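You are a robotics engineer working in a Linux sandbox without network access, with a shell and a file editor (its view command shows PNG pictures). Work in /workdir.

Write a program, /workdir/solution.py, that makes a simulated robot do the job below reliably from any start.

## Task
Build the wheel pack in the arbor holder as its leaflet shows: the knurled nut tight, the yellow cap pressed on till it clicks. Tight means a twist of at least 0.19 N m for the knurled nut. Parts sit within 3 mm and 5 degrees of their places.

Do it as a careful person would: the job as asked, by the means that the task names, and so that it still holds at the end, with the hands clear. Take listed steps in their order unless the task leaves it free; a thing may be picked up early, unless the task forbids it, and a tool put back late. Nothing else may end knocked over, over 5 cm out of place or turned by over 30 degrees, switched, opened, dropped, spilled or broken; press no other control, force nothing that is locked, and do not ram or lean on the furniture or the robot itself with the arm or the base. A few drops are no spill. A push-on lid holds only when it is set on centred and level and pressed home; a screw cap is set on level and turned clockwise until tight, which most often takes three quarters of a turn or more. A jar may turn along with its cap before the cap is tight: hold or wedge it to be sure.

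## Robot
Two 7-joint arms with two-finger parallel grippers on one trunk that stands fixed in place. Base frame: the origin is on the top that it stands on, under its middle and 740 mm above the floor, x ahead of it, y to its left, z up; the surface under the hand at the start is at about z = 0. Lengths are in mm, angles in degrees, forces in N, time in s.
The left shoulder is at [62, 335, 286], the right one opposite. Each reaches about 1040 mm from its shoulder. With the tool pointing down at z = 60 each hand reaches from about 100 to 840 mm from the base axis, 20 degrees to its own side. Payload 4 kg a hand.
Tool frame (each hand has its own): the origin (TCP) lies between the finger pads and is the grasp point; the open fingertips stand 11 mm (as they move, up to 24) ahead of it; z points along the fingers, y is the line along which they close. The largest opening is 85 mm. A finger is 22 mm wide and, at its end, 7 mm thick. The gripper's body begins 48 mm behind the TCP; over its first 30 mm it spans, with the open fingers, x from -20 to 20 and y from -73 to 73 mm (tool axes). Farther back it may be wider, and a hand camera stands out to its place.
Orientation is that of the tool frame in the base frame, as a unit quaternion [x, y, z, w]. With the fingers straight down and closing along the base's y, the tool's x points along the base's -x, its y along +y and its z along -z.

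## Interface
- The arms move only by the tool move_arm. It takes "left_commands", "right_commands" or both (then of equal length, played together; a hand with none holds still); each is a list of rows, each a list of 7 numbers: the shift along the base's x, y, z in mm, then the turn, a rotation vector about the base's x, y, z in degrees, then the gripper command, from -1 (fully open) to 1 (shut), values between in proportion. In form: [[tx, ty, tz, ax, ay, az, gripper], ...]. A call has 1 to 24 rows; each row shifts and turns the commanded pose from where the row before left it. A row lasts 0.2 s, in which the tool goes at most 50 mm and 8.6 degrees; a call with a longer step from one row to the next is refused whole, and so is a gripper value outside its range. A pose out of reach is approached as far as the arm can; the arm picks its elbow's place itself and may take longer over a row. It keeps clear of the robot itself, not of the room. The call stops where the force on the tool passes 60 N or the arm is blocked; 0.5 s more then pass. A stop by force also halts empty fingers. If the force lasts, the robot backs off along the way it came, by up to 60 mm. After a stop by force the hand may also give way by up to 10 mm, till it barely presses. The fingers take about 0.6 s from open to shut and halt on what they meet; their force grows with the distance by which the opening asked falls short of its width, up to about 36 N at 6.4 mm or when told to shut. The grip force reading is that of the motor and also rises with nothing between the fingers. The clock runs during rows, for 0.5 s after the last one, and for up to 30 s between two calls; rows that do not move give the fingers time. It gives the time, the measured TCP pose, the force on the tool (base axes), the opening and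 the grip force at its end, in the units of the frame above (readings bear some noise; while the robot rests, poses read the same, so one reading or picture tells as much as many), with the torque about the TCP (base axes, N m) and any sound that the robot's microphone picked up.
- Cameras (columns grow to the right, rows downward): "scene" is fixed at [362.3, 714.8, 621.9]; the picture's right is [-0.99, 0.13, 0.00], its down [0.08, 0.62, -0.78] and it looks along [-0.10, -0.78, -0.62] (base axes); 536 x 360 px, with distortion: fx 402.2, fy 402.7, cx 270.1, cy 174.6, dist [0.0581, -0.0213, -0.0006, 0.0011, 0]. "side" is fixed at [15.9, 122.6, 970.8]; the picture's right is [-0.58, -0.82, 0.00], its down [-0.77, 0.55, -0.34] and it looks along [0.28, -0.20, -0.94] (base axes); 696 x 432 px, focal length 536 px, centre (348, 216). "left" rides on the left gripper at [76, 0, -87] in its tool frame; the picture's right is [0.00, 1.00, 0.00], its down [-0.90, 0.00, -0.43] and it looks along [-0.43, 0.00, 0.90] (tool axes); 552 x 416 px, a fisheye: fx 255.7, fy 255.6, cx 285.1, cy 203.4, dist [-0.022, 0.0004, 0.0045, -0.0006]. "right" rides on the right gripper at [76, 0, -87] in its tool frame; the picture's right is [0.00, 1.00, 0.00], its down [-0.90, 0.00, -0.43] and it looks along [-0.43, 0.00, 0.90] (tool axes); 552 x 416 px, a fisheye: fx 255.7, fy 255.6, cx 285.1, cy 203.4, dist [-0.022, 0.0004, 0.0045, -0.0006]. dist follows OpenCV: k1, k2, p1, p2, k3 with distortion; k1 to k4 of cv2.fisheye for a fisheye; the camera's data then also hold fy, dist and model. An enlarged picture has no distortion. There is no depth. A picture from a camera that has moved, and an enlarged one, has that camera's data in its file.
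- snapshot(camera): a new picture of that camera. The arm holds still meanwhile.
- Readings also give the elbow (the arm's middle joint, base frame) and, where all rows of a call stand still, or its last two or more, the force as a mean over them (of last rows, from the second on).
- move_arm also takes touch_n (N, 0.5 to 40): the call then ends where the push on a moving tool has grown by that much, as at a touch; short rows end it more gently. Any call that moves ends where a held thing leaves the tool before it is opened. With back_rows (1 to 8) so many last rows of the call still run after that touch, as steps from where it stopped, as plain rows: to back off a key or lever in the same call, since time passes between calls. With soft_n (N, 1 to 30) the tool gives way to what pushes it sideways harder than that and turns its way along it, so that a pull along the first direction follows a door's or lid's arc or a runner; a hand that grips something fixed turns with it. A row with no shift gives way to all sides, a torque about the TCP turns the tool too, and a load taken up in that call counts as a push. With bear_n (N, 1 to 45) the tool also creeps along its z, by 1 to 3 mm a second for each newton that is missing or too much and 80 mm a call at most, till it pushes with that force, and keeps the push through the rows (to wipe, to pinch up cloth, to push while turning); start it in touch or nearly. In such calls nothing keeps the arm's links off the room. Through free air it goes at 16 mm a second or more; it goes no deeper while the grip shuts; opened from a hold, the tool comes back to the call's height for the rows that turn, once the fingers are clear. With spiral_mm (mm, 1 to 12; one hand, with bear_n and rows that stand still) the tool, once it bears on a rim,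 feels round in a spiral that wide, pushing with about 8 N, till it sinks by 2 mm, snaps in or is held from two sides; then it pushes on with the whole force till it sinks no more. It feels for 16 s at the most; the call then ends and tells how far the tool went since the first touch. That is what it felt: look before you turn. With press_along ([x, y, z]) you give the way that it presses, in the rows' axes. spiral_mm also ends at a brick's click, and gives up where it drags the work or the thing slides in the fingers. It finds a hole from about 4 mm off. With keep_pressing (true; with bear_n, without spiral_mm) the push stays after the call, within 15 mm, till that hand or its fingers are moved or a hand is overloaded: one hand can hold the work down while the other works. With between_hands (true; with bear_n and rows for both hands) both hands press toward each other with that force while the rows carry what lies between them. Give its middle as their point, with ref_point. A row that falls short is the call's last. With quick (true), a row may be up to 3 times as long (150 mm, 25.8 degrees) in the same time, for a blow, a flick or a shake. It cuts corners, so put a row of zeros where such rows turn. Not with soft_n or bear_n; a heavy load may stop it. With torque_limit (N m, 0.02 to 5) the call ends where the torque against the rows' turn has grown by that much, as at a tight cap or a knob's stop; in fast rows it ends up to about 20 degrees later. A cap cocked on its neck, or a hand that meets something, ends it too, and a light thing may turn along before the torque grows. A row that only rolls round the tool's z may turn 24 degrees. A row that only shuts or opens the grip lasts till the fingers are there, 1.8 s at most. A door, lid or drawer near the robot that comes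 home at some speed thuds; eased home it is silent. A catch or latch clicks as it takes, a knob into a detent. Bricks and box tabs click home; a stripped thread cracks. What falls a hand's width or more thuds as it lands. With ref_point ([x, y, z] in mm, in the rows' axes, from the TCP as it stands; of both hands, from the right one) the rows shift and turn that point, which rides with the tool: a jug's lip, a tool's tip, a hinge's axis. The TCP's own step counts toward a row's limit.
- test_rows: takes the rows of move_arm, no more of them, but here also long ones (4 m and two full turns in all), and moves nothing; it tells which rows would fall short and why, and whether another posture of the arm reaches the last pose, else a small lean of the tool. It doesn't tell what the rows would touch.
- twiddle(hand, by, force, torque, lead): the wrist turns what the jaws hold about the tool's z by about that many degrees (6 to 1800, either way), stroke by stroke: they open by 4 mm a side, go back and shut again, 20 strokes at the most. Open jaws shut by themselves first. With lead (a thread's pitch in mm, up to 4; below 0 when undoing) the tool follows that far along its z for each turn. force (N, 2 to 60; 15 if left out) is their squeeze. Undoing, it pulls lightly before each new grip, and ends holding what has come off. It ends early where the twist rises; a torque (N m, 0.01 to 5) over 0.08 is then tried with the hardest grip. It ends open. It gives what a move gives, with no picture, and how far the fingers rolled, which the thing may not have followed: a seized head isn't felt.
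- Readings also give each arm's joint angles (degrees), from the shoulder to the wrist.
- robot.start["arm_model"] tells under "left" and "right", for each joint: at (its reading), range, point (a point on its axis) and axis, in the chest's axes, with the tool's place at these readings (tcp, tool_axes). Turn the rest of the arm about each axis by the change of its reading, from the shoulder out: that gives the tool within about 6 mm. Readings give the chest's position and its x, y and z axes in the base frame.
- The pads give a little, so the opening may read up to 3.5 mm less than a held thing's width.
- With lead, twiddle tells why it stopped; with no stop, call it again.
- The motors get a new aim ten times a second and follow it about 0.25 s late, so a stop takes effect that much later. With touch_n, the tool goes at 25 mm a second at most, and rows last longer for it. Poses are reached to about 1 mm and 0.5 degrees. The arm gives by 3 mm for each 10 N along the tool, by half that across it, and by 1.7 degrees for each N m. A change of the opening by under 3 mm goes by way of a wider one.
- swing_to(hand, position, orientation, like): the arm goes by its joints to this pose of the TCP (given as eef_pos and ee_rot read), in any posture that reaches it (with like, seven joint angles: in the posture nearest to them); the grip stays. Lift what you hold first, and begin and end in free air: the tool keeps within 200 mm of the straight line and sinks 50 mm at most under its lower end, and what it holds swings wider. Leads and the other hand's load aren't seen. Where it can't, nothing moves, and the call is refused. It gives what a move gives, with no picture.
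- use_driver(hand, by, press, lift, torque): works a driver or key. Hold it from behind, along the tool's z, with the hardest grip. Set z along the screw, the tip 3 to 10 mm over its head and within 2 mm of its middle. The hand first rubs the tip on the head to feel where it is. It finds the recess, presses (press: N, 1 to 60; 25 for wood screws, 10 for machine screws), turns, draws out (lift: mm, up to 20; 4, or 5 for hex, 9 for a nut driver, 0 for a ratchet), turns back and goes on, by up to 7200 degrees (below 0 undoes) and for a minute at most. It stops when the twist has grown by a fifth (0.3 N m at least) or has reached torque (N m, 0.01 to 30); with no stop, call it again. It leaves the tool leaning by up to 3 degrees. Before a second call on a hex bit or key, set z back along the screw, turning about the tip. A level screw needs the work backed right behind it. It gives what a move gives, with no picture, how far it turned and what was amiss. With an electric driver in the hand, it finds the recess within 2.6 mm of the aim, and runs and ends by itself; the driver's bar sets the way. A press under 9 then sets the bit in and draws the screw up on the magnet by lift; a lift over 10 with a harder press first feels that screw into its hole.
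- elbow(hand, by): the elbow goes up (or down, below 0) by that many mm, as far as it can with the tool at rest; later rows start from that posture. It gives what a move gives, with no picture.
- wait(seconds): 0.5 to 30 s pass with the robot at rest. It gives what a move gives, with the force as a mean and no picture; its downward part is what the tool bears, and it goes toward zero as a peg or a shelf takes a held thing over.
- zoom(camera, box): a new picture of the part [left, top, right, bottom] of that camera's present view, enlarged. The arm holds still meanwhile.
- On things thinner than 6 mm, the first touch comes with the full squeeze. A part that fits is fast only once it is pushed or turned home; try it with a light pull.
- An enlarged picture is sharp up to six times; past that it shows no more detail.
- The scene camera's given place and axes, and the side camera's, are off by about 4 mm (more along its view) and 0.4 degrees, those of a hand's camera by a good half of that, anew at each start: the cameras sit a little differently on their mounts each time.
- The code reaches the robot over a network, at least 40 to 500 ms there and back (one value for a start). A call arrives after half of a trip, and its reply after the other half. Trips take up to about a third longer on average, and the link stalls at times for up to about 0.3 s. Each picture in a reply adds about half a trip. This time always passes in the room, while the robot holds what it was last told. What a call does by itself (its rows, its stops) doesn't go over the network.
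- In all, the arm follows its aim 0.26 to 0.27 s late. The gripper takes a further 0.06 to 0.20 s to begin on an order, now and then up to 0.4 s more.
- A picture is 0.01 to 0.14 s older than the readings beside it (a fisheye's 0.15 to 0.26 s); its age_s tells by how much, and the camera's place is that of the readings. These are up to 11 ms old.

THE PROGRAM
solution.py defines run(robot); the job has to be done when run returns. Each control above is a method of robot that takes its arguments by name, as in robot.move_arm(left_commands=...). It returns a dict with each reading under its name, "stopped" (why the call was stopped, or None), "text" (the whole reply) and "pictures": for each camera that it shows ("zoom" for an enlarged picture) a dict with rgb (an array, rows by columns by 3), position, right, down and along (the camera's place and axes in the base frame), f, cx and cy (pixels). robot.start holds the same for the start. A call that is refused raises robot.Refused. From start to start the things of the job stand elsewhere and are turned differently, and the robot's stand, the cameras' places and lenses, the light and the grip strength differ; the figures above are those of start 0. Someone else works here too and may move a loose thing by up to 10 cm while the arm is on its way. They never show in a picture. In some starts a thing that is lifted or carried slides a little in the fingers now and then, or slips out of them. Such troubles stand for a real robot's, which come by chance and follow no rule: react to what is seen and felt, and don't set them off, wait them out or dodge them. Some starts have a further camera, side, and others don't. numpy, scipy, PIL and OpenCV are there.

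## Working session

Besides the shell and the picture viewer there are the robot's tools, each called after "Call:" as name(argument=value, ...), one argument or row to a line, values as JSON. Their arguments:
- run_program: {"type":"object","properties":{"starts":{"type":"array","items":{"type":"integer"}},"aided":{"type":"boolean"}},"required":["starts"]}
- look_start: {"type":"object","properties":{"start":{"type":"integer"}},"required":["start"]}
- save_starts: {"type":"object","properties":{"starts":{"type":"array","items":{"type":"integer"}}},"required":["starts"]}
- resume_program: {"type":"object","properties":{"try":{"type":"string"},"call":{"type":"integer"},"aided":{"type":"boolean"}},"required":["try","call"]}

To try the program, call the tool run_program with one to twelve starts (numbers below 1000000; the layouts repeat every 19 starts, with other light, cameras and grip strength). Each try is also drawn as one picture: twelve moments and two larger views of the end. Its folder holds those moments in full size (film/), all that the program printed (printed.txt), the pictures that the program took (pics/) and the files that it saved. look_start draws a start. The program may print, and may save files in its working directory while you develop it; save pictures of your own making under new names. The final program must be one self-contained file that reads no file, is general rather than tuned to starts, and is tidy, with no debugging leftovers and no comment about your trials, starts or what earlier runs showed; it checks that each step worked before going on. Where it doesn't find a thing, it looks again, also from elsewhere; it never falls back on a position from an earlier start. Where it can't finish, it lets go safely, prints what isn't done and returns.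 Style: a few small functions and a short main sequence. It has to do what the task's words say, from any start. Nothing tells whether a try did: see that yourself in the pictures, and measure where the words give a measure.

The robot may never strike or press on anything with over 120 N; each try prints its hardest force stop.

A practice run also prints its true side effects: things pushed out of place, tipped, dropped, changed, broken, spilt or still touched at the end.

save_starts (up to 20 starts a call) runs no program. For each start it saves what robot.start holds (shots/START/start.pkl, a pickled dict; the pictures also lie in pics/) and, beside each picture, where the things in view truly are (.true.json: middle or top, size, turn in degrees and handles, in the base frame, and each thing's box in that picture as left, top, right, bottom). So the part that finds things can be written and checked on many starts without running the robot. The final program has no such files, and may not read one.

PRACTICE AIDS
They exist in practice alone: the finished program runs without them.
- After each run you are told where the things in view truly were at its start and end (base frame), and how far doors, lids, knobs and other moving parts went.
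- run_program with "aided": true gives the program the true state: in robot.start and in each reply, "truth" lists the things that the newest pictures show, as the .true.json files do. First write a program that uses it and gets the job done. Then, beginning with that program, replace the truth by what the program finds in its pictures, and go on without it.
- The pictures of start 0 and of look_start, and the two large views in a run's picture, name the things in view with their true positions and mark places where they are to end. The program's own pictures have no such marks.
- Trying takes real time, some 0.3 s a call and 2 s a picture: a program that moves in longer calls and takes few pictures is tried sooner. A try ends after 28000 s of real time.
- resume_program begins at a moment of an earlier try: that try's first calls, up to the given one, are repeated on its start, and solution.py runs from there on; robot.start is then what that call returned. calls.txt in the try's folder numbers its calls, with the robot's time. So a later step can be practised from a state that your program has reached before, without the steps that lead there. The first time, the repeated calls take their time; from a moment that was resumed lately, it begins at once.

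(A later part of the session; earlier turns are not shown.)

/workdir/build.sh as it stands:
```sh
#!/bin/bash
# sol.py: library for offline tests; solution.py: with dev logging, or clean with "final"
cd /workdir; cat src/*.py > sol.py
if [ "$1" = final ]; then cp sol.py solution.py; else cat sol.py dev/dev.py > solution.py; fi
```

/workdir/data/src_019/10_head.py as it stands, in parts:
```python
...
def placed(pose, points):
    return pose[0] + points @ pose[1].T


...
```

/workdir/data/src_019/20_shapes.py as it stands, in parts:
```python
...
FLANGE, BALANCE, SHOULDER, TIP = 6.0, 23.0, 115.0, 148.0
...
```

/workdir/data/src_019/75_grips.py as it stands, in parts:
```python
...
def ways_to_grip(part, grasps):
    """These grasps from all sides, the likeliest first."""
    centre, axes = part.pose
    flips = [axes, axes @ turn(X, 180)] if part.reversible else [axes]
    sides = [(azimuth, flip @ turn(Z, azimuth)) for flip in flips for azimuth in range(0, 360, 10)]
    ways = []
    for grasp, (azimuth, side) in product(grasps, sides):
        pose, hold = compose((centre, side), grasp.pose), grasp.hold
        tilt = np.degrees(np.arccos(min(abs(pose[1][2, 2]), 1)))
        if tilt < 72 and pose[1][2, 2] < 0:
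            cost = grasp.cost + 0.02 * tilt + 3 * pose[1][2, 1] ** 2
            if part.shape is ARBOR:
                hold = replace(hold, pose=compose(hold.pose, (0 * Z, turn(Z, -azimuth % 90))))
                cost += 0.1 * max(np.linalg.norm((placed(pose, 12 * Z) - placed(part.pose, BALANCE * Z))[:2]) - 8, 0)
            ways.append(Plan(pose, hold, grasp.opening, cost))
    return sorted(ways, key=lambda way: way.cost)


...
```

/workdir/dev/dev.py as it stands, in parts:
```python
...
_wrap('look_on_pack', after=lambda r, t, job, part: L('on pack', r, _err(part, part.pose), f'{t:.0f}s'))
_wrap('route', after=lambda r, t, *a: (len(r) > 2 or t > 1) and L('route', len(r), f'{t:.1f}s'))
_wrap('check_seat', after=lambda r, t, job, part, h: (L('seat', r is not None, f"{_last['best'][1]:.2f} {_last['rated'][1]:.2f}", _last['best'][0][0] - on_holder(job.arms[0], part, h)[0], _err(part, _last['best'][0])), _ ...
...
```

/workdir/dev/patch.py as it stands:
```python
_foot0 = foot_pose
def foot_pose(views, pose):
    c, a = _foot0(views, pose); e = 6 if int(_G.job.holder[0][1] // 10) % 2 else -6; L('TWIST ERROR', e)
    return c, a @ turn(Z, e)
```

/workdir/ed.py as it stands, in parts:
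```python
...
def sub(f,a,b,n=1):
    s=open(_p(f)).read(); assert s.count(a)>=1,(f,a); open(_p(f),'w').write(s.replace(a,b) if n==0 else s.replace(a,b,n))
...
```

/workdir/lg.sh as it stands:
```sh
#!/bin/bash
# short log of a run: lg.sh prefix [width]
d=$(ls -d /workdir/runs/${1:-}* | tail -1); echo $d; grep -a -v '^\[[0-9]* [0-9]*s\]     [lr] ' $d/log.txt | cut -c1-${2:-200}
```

```bash
cd /workdir && awk -F'[][ ]' '$2>=97 && $2<=112' runs/019_start32/log.txt | cut -c1-250; ./lg.sh 019_start32 190 | sed -n '14,200p' | grep -v '=====\|gripped\|over;\|slid,' | cut -c1-175
```

```text
[97 235s] TWIST ERROR 6
[97 235s] inspect arbor 0.53 0.53 [543.4 251.4  17.2] tilt 97.1 yaw 1.4 TRUE [545.0, 250.0, 17.0] 97 4.0
[97 235s] plan None 5.3s
[97 235s] plan arbor left cost 9.1 lean -110 tcp [ 10.1 -17.4  26.7] open 31.8 z [ 19. -33. -92.] x [-98.   0. -20.] 5.7s
[98 251s]     l move_ 3x[0. 0. 0. 0. 0. 0.]  [471.4, 376.6, 286.9] F [-0.4, 0.0, 0.6] M [0.03, 0.0, 0.0] w 31.6   
[99 256s]     l swing   [509.9, 275.0, 269.3] F [0.4, 0.9, 0.9] M [0.01, -0.01, 0.02] w 31.6 [  -6   15    2  101  -25   58 -158]  
[100 264s]     l move_ 7x[   0.    -0.5 -192.7   -0.2   -0.1    0. ]  [510.1, 274.4, 76.4] F [0.6, -0.2, -0.6] M [0.03, -0.03, -0.02] w 31.6   
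[103 269s]     l move_ 7x[  2.7  -6.  -13.6  -0.    0.   -0. ]  [512.3, 267.4, 63.0] F [-0.1, 0.3, -0.7] M [0.03, -0.02, -0.01] w 31.6   
[104 271s]     l move_ 6x[  3.   -3.4 -12.2   0.3  -0.   -0.1]  [515.8, 263.2, 51.5] F [-0.6, 0.1, 0.2] M [-0.01, 0.0, -0.01] w 31.6   
[105 273s]     l move_ 5x[  1.8  -3.2 -11.8  -0.2  -0.   -0. ]  [517.8, 261.1, 39.7] F [-0.6, 0.2, 0.0] M [0.0, 0.01, -0.01] w 31.6   
[106 274s]     l move_ 1x[-0.2 -1.1 -0.  -0.2 -0.  -0. ]  [517.7, 260.0, 40.0] F [0.2, 0.8, -0.1] M [-0.05, 0.0, 0.0] w 31.6   
[107 276s]     l move_ 3x[0. 0. 0. 0. 0. 0.]  [517.6, 259.9, 39.9] F [0.3, -1.4, -1.0] M [-0.05, -0.13, 0.01] w 19.3   
[107 276s] gripped hover score 0.61 shift [-0.  -1.2  0. ]
[108 278s]     l move_ 6x[ 0.  0. 20.  0.  0.  0.]  [517.5, 259.9, 58.9] F [-1.0, -0.5, -5.6] M [0.05, 0.0, -0.02] w 19.3   
[109 280s]     l move_ 9x[  0.    0.  131.1   0.    0.    0. ]  [517.6, 259.7, 152.2] F [-1.1, 1.3, 0.3] M [0.03, 0.0, 0.01] w 0.2  STOP stopped in row 8 (left hand): the held thing left the tool; the commanded pose is now the  
[111 282s] measure_hold FAILED the arbor slipped out
[111 282s] pick FAILED the arbor slipped out
[111 282s] fit FAILED the arbor slipped out
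[112 285s]     l move_ 8x[  0.    0.  118.5   0.    0.    0. ]  [516.2, 259.8, 268.3] F [0.8, -0.3, -0.3] M [0.0, 0.03, 0.02] w 0.2   
[112 285s] ===== fit arbor real 448s mem 540
[112 285s] relocate arbor [517.2 259.7 150.9]
[87 180s] find yellow cap 0.56 [ 167.7 -110.5   10.7] tilt 128.4 yaw 0.8 TRUE [169.0, -111.0, 11.0] 129 3.0 2s
[87 180s] find black spacer 0.64 [227.1 -77.6  12.2] tilt 1.3 yaw 1.7 TRUE [228.0, -78.0, 12.0] 0 48.0 10s
[87 180s] find knurled nut 0.69 [399.8  55.8   7.7] tilt 4.8 yaw 9.5 TRUE [401.0, 55.0, 8.0] 0 12.0 7s
[87 180s] plan brass bush left cost 1.9 lean 15 tcp [-3.8 -0.  22.1] open 44 z [-14. -25. -96.] x [-63.  77. -11.] 1.2s
[87 180s] plan None 5.3s
[87 180s] plan arbor left cost 9.0 lean -110 tcp [18.9 -6.9 26.7] open 31.8 z [ 19. -39. -90.] x [-98.  -2. -20.] 5.8s
[88 212s] route 3 0.0s
[92 220s] route 3 0.0s
[97 235s] TWIST ERROR 6
[97 235s] inspect arbor 0.53 0.53 [543.4 251.4  17.2] tilt 97.1 yaw 1.4 TRUE [545.0, 250.0, 17.0] 97 4.0
[97 235s] plan None 5.3s
[97 235s] plan arbor left cost 9.1 lean -110 tcp [ 10.1 -17.4  26.7] open 31.8 z [ 19. -33. -92.] x [-98.   0. -20.] 5.7s
[111 282s] measure_hold FAILED the arbor slipped out
[111 282s] pick FAILED the arbor slipped out
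[111 282s] fit FAILED the arbor slipped out
[112 285s] relocate arbor [517.2 259.7 150.9]
[140 333s] find arbor 0.62 [548.9 217.2  17.5] tilt 97.4 yaw 51.5 TRUE [550.0, 216.0, 17.0] 97 78.0 10s
[140 333s] plan None 4.2s
[140 333s] plan arbor left cost 13.5 lean -100 tcp [ 16.2 -13.6  22.3] open 31.8 z [ 15. -72. -68.] x [-98. -22.   1.] 5.3s
[148 378s] TWIST ERROR 6
[148 378s] inspect arbor 0.60 0.60 [548.8 217.4  17.1] tilt 97.1 yaw 7.4 TRUE [550.0, 216.0, 17.0] 97 78.0
[148 378s] plan None 4.3s
[148 378s] plan arbor left cost 13.4 lean -100 tcp [ 18.3 -10.6  22.3] open 31.8 z [ 16. -71. -69.] x [-98. -22.   0.] 5.4s
[162 434s] hold [25.3  0.  18. ] axis [-98.7  -0.   16.1] score 0.57 change 1.2 [550.  216.5 166.9] tilt 96.8 yaw 74.5 TRUE [550.0, 217.0, 168.0] 97 81.0
[162 434s] fit FAILED the arbor needs another grip
[162 434s] set_down arbor
[162 434s] route 3 0.0s
[169 459s] plan arbor left cost 3.3 lean -75 tcp [12.9 -7.5 30. ] open 31.8 z [ 38.  -0. -93.] x [93. -0. 38.] 1.8s
[177 482s] TWIST ERROR 6
[177 482s] inspect arbor 0.53 0.53 [360.9 -98.4  17.3] tilt 97.0 yaw 87.8 TRUE [361.0, -99.0, 17.0] 97 31.0
[177 482s] plan arbor left cost 3.5 lean -75 tcp [12.9 -7.5 30. ] open 31.8 z [ 37.  23. -90.] x [93. -7. 37.] 1.9s
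[191 522s] hold [24.4  0.  22.7] axis [-96.1  -0.  -27.5] score 0.43 change 0.8 [360.4 -99.4 166.8] tilt 95.8 yaw 19.4 TRUE [360.0, -99.0, 166.0] 97 28.0
[191 522s] route 3 0.0s
[197 537s] hold [24.7 -0.  22.8] axis [-96.6  -0.  -25.8] score 0.50 change 0.9 [313.3 -10.9 153.3] tilt 1.1 yaw 89.9 TRUE [313.0, -11.0, 154.0] 1 87.0
[215 579s] seat True 0.62 0.62 [ 0.3 -0.2 -0.1] [314.6  -9.4 113.9] tilt 0.0 yaw 90.0 TRUE [315.0, -10.0, 114.0] 0 2.0
[215 579s] plan brass bush left cost 1.9 lean 15 tcp [-3.8 -0.  22.1] open 44 z [-14. -25. -96.] x [-63.  77. -11.] 1.2s
[215 579s] plan blue spacer left cost 4.7 lean 40 tcp [-9.4 -0.  21.7] open 44 z [ 10.  63. -77.] x [14. 75. 64.] 4.8s
[222 599s] inspect blue spacer 0.68 0.68 [201.3   6.    7.4] tilt 0.8 yaw 86.3 TRUE [202.0, 5.0, 8.0] 0 10.0
[222 599s] plan blue spacer left cost 4.9 lean 15 tcp [-3.8 -0.  21.6] open 44 z [ 13.  22. -97.] x [54. 80. 26.] 5.2s
[235 641s] hold [-4.6 -0.  26.5] axis [ 33.    0.  -94.4] score 0.72 change 3.7 [201.4   4.9 243.1] tilt 4.7 yaw 55.9 TRUE [201.0, 5.0, 244.0] 5 11.0
[239 647s] hold [-4.6 -0.  26.5] axis [ 33.    0.  -94.4] score 0.72 change 0.1 [313.9  -8.5 223.4] tilt 0.2 yaw 74.9 TRUE [314.0, -9.0, 224.0] 0 30.0
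[255 683s] seat True 0.61 0.61 [ 0.2  0.3 -0.1] [314.5  -9.   71.4] tilt 0.0 yaw 90.0 TRUE [315.0, -10.0, 72.0] 0 37.0
[255 683s] plan wide wheel left cost 2.3 lean 40 tcp [-6.5 -0.  10.7] open 72 z [-61. -26. -75.] x [-69. -31.  66.] 2.2s
[263 709s] inspect wide wheel 0.77 0.77 [ 239.7 -251.4   30.3] tilt 0.2 yaw 55.3 TRUE [240.0, -252.0, 30.0] 0 80.0
[263 709s] plan wide wheel left cost 2.2 lean 40 tcp [-6.5 -0.  10.7] open 72 z [-58. -27. -77.] x [-69. -33.  64.] 2.3s
[277 753s] hold [-3.2 -0.  12.1] axis [ 64.3   0.  -76.6] score 0.74 change 0.5 [ 240.  -251.6  247.9] tilt 0.3 yaw 25.2 TRUE [240.0, -252.0, 248.0] 0 79.0
[281 760s] hold [-3.2 -0.  12.1] axis [ 64.3   0.  -76.6] score 0.67 change 0.0 [314.   -9.9 221.9] tilt 0.3 yaw 45.3 TRUE [314.0, -10.0, 222.0] 0 9.0
[300 804s] seat True 0.59 0.59 [ 0.   0.4 -0.4] [314.3  -8.9  84.6] tilt 0.0 yaw 90.0 TRUE [315.0, -10.0, 85.0] 0 8.0
[300 804s] plan black spacer left cost 1.6 lean -0 tcp [ 0.   0.  23.6] open 44 z [   1.   -2. -100.] x [ 53. -85.   2.] 2.1s
[307 821s] inspect black spacer 0.72 0.72 [227.4 -77.1  11.6] tilt 0.1 yaw 88.2 TRUE [228.0, -78.0, 12.0] 0 48.0
[307 821s] plan black spacer left cost 1.5 lean -0 tcp [ 0.   0.  23.6] open 44 z [   0.   -0. -100.] x [ 85. -53.   0.] 1.9s
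[323 858s] hold [ 0.5 -0.  24.5] axis [  -0.    0. -100.] score 0.64 change 0.3 [227.7 -78.1 250.9] tilt 0.2 yaw 58.2 TRUE [228.0, -78.0, 252.0] 0 47.0
[327 865s] hold [ 0.5 -0.  24.6] axis [  -0.    0. -100.] score 0.65 change 0.1 [314.1  -9.8 227.4] tilt 0.1 yaw 89.8 TRUE [315.0, -10.0, 228.0] 0 75.0
[343 903s] seat True 0.58 0.58 [ 0.2  0.1 -0.1] [314.6  -9.2 102.9] tilt 0.0 yaw 90.0 TRUE [315.0, -10.0, 103.0] 0 75.0
[343 903s] plan narrow wheel left cost 1.2 lean -0 tcp [ 0.   0.  16.2] open 62 z [  -1.   -1. -100.] x [-44. -90.   1.] 0.6s
[351 928s] inspect narrow wheel 0.68 0.68 [ 330.9 -197.1   27.8] tilt 0.8 yaw 2.3 TRUE [332.0, -198.0, 28.0] 0 80.0
[351 928s] plan narrow wheel left cost 1.2 lean -0 tcp [ 0.   0.  16.2] open 62 z [  -0.   -1. -100.] x [13. 99. -1.] 0.6s
[364 960s] hold [-0.7 -0.  15.6] axis [  -0.    0. -100.] score 0.75 change 1.2 [ 330.9 -198.5  246. ] tilt 0.6 yaw 82.3 TRUE [331.0, -198.0, 246.0] 1 80.0
[368 968s] hold [-0.7 -0.  15.6] axis [   0.    0. -100.] score 0.75 change 0.1 [314.1  -8.8 219.9] tilt 0.4 yaw 44.7 TRUE [314.0, -9.0, 220.0] 1 42.0
[383 1002s] seat True 0.60 0.60 [ 0.2 -0.  -0.2] [314.6  -9.3 118.8] tilt 0.0 yaw 90.0 TRUE [315.0, -10.0, 119.0] 0 45.0
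[383 1002s] plan red spacer right cost 2.6 lean -15 tcp [ 3.8  0.  20.1] open 44 z [-25.  10. -96.] x [ 89. -36. -27.] 2.4s
[384 1007s] route 3 0.0s
[387 1014s] route 3 0.0s
[396 1032s] inspect red spacer 0.71 0.71 [174.9 256.2  21.4] tilt 1.3 yaw 36.7 TRUE [176.0, 256.0, 21.0] 0 27.0
[396 1032s] plan red spacer right cost 2.1 lean -15 tcp [ 3.8  0.  20.1] open 44 z [-20.  13. -97.] x [ 81. -53. -24.] 1.9s
[410 1070s] hold [ 1.6 -0.  22.1] axis [-23.4  -0.  -97.2] score 0.73 change 1.4 [175.8 255.8 248.4] tilt 0.4 yaw 56.4 TRUE [176.0, 255.0, 250.0] 0 27.0
[414 1077s] hold [ 1.6 -0.  22.1] axis [-23.4  -0.  -97.2] score 0.74 change 0.4 [314.3  -9.  224.8] tilt 0.2 yaw 60.1 TRUE [315.0, -9.0, 226.0] 1 31.0
[428 1106s] seat True 0.58 0.58 [-0.   0.3 -0.2] [314.2  -8.9 131.8] tilt 0.0 yaw 0.1 TRUE [315.0, -10.0, 132.0] 0 31.0
[428 1106s] plan cup wheel right cost 0.9 lean -0 tcp [ 0.   0.  19.8] open 85.0 z [  -1.   -0. -100.] x [100.   9.  -1.] 0.9s
[432 1114s] route 3 0.0s
[436 1124s] inspect cup wheel 0.76 0.76 [ 397.8 -275.7   37.6] tilt 0.1 yaw 2.8 TRUE [398.0, -276.0, 38.0] 0 80.0
[436 1124s] plan cup wheel right cost 0.9 lean -0 tcp [ 0.   0.  19.8] open 85.0 z [  -0.    0. -100.] x [-80.  60.   0.] 0.8s
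[450 1165s] hold [-0.9 -0.  21.1] axis [   0.2   -0.  -100. ] score 0.66 change 1.3 [ 398.3 -275.5  253.6] tilt 0.7 yaw 53.2 TRUE [398.0, -276.0, 255.0] 0 80.0
[454 1172s] hold [-0.9 -0.  21.1] axis [   0.2   -0.  -100. ] score 0.67 change 0.4 [314.2  -9.4 230.3] tilt 0.2 yaw 15.1 TRUE [314.0, -9.0, 232.0] 0 41.0
[468 1203s] seat True 0.69 0.69 [-0.1  0.3 -0.5] [314.1  -8.9 154.5] tilt 0.0 yaw 0.1 TRUE [315.0, -9.0, 155.0] 0 42.0
[468 1203s] plan brass bush right cost 1.9 lean -0 tcp [ 0.   0.  19.6] open 44 z [  3. -44. -90.] x [ -0.  90. -44.] 1.3s
[475 1218s] inspect brass bush 0.65 0.65 [304.4  63.2  19.7] tilt 26.3 yaw 83.1 TRUE [305.0, 62.0, 19.0] 26 77.0
[475 1218s] plan brass bush right cost 1.9 lean 15 tcp [-3.8 -0.  22.1] open 44 z [ 14. -22. -97.] x [ 42.  90. -14.] 1.2s
[490 1254s] hold [-2.5 -0.  23.7] axis [ 24.6  -0.  -96.9] score 0.64 change 1.3 [304.8  63.1 256.7] tilt 25.3 yaw 61.9 TRUE [305.0, 63.0, 258.0] 26 77.0
[494 1260s] hold [-2.5 -0.  23.7] axis [ 24.6  -0.  -96.9] score 0.70 change 0.4 [313.7  -8.2 230.7] tilt 0.4 yaw 45.2 TRUE [313.0, -9.0, 231.0] 1 60.0
[507 1287s] seat True 0.77 0.77 [-0.1 -0.  -0.2] [314.1  -9.3 160.8] tilt 0.0 yaw 0.1 TRUE [315.0, -10.0, 161.0] 0 60.0
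[507 1287s] plan knurled nut right cost 1.4 lean -0 tcp [ 0.   0.  22.4] open 46 z [  -8.    2. -100.] x [-98.  18.   8.] 0.7s
[515 1310s] inspect knurled nut 0.68 0.68 [399.9  56.    8.3] tilt 0.4 yaw 88.8 TRUE [401.0, 55.0, 8.0] 0 12.0
[515 1310s] plan knurled nut right cost 0.3 lean -0 tcp [ 0.   0.  19.4] open 46 z [  -1.    0. -100.] x [ 98. -19.  -1.] 0.5s
[529 1346s] hold [ 0.8 -0.  19.2] axis [  -0.   -0. -100.] score 0.67 change 0.7 [402.5  55.2 247.9] tilt 0.5 yaw 78.7 TRUE [402.0, 55.0, 248.0] 0 12.0
[530 1349s] bring_over FAILED the right arm was stopped on its way
[530 1349s] insert FAILED the right arm was stopped on its way
[530 1349s] fit FAILED the right arm was stopped on its way
[530 1349s] relocate knurled nut [318.6  -4.9 268. ]
[537 1363s] seat False 0.11 0.11 [-0.1  0.2  2.4] [314.2  -9.  196.4] tilt 0.0 yaw 0.1 TRUE [393.0, 49.0, 8.0] 0 72.0
[544 1381s] on pack False None 17s
[571 1423s] find knurled nut 0.71 [391.8  49.7   8.2] tilt 2.5 yaw 88.4 TRUE [393.0, 49.0, 8.0] 0 72.0 5s
[571 1423s] plan knurled nut right cost 2.4 lean 15 tcp [-3.7 -0.  21.9] open 46 z [-29.   4. -96.] x [-93.  20.  30.] 1.6s
[579 1453s] inspect knurled nut 0.66 0.66 [391.9  50.4   7.9] tilt 0.8 yaw 88.1 TRUE [393.0, 49.0, 8.0] 0 72.0
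[579 1453s] plan knurled nut right cost 1.9 lean 15 tcp [-3.7 -0.  21.9] open 46 z [-27.   5. -96.] x [-94.  20.  27.] 1.2s
[593 1489s] hold [-2.5 -0.  22. ] axis [ 25.9  -0.  -96.6] score 0.60 change 0.5 [392.2  48.5 248.8] tilt 0.7 yaw 77.6 TRUE [393.0, 48.0, 249.0] 0 72.0
[597 1495s] hold [-2.5 -0.  22. ] axis [ 25.9   0.  -96.6] score 0.54 change 0.4 [314.2  -8.3 224.6] tilt 0.3 yaw 0.2 TRUE [315.0, -8.0, 225.0] 1 85.0
[612 1524s] seat True 0.72 0.72 [ 0.4 -0.4 -0.2] [314.6  -9.6 193.8] tilt 0.0 yaw 0.1 TRUE [315.0, -10.0, 194.0] 0 84.0
[630 1746s] seat True 0.67 0.67 [ 0.2 -0.1 -0.7] [314.4  -9.3 183.3] tilt 0.0 yaw 0.1 TRUE [315.0, -10.0, 184.0] 0 81.0
[630 1746s] plan None 1.0s
[630 1746s] plan yellow cap left cost 6.7 lean 110 tcp [-17.3  -0.  -12.3] open 31.0 z [-30.  13. -94.] x [ 94. -11. -32.] 6.0s
[631 1756s] route 3 0.0s
[633 1761s] route 3 0.0s
[641 1778s] inspect yellow cap 0.71 0.70 [ 168.4 -109.8   10.4] tilt 130.4 yaw 0.0 TRUE [169.0, -111.0, 11.0] 129 3.0
[641 1778s] plan None 0.9s
[641 1778s] plan yellow cap left cost 6.3 lean 110 tcp [-17.3  -0.  -12.3] open 31.0 z [-33.  15. -93.] x [ 93. -11. -35.] 5.2s
[654 1820s] hold [ 5.6 -0.  20.7] axis [94.   0.  34.2] score 0.56 change 0.2 [ 168.  -110.2  250.6] tilt 130.3 yaw 74.6 TRUE [169.0, -110.0, 252.0] 129 3.0
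[654 1820s] fit FAILED the yellow cap needs another grip
[654 1820s] set_down yellow cap
[660 1850s] plan yellow cap left cost 3.6 lean -90 tcp [15.5  0.   3. ] open 31.0 z [   0.    0. -100.] x [50. 87.  0.] 0.9s
[667 1867s] inspect yellow cap 0.74 0.74 [419.1  17.4  10.1] tilt 92.0 yaw 66.7 TRUE [420.0, 17.0, 10.0] 90 61.0
[667 1867s] plan yellow cap left cost 5.1 lean -90 tcp [21.5  0.   3. ] open 31.0 z [-14.  12. -98.] x [48. 88.  4.] 1.2s
[668 1871s] route 3 0.0s
[681 1907s] hold [ 2.8 -0.  22.2] axis [-100.    -0.    -2.1] score 0.71 change 1.6 [419.7  17.  248.2] tilt 90.7 yaw 57.6 TRUE [419.0, 17.0, 249.0] 90 62.0
[681 1907s] route 3 0.0s
[687 1923s] hold [ 2.8 -0.  22.2] axis [-100.     0.    -2.1] score 0.67 change 0.1 [314.6  -9.2 225.2] tilt 0.4 yaw 74.9 TRUE [315.0, -9.0, 225.0] 0 75.0
[701 1952s] seat True 0.83 0.83 [ 0.7  0.1 -1.5] [315.   -9.1 203.5] tilt 0.0 yaw 90.0 TRUE [315.0, -10.0, 204.0] 0 77.0
[714 1981s] seat True 0.83 0.83 [ 0.7 -0.3 -0.3] [315.   -9.6 203.7] tilt 0.0 yaw 90.0 TRUE [315.0, -10.0, 204.0] 0 76.0
[714 1981s] route 3 0.0s
[716 1987s] {'swing_to': [178, 653.2000000000002], 'wait': [138, 183.49999999999991], 'zoom': [138, 265.1999999999999], 'move_arm': [259, 810.2999999999998], 'twiddle': [3, 31
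```

```bash
cd /workdir && rm dev/patch.py && python - <<'EOF'
from ed import *
sub('75_grips.py','''                cost += 0.1 * max(np.linalg.norm((placed(pose, 12 * Z) - placed(part.pose, BALANCE * Z))[:2]) - 8, 0)
''','''                lever = np.linalg.norm((placed(pose, 12 * Z) - placed(part.pose, BALANCE * Z))[:2])
                cost += 0.1 * max(lever - 8, 0) + 0.3 * max(lever - 22, 0)
''')
sub('/workdir/dev/dev.py',"(len(r) > 2 or t > 1) and","(len(r) > 3 or t > 1) and")
EOF
./build.sh; python t19.py 19 25 26 30 32 2>&1 | cut -c1-110
```

```text
 0 arb MOVE l80 w20 c6 to 0 -> arb l30 c2 f0 | blu l48 c4 f2 | wid l40 c2 f12 | bla l-30 c2 f6 | nar l-0 c1 f2
 6 arb MOVE l110 w48 c12 to 97 -> arb l-75 c5 f0 | blu l40 c3 f8 | wid l40 c2 f8 | bla l-0 c2 f36 | nar l15 c2
 7 arb l-75 c36 f0 | blu r-0 c6 f70 | wid l40 c3 f12 | bla r30 c2 f2 | nar l-0 c2 f28 | red r-0 c1 f14 | cup l
11 yel MOVE l-0 w19 c6 to 0 -> arb l70 c6 f-0 | blu l48 c4 f6 | wid l40 c2 f8 | bla l15 c2 f36 | nar l-0 c1 f2
13 arb MOVE l-110 w20 c9 to 97 -> arb l-75 c3 f0 | blu l30 c4 f32 | wid l40 c2 f8 | bla l-0 c2 f36 | nar l-0 c
```

View /workdir/runs/019_start32/film.png

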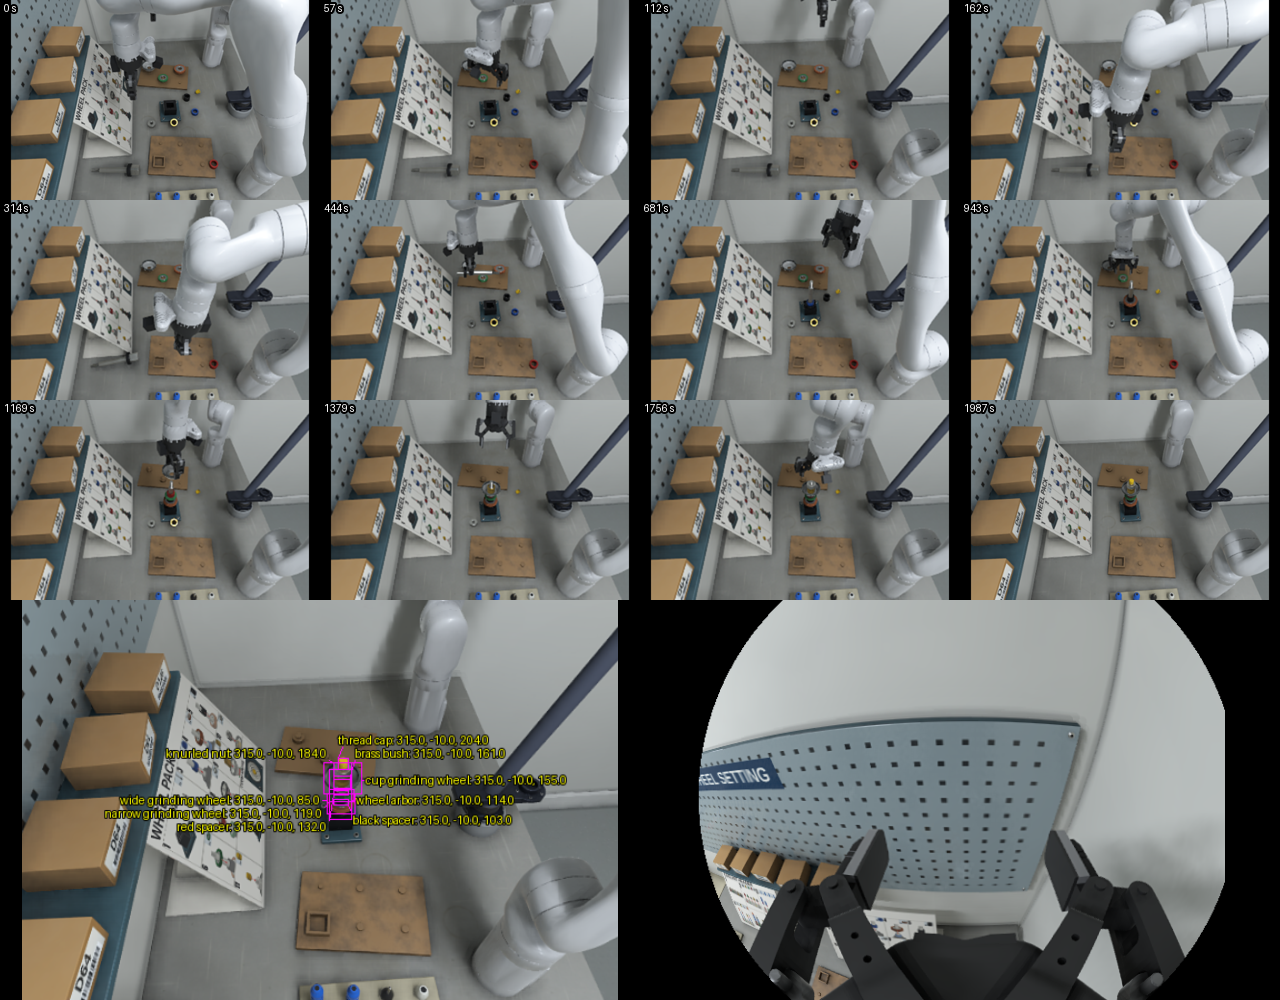

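```bash
cd /workdir && ls && wc -l src/* && df -h . | tail -1 && nproc && free -g
```

```text
__pycache__
build.sh
collect.py
dat.py
data
dev
ed.py
ev.sh
exp0.py
last.sh
lg.sh
lib0.py
mont.py
ortho.py
pics
rect.py
rp.py
runs
shots
sol.py
solution.py
src
start0
t1.py
t10.py
t11.py
t12.py
t13.py
t14.py
t15.py
t16.py
t17.py
t18.py
t19.py
t2.py
t20.py
t21.py
t22.py
t23.py
t24.py
t25.py
t26.py
t27.py
t28.py
t29.py
t3.py
t30.py
t31.py
t32.py
t33.py
t34.py
t4.py
t5.py
t6.py
t7.py
t8.py
t9.py
tr.py
   73 src/10_head.py
  182 src/20_shapes.py
  215 src/30_vision.py
  124 src/40_finding.py
  115 src/45_bench.py
  191 src/50_arm.py
  135 src/60_plan.py
  212 src/70_looking.py
  169 src/75_grips.py
  282 src/80_job.py
 1698 total
/dev/vda        252G  3.3G   78G   5% /
2
               total        used        free      shared  buff/cache   available
Mem:               3           0           3           0           0           3
Swap:              0           0           0
```

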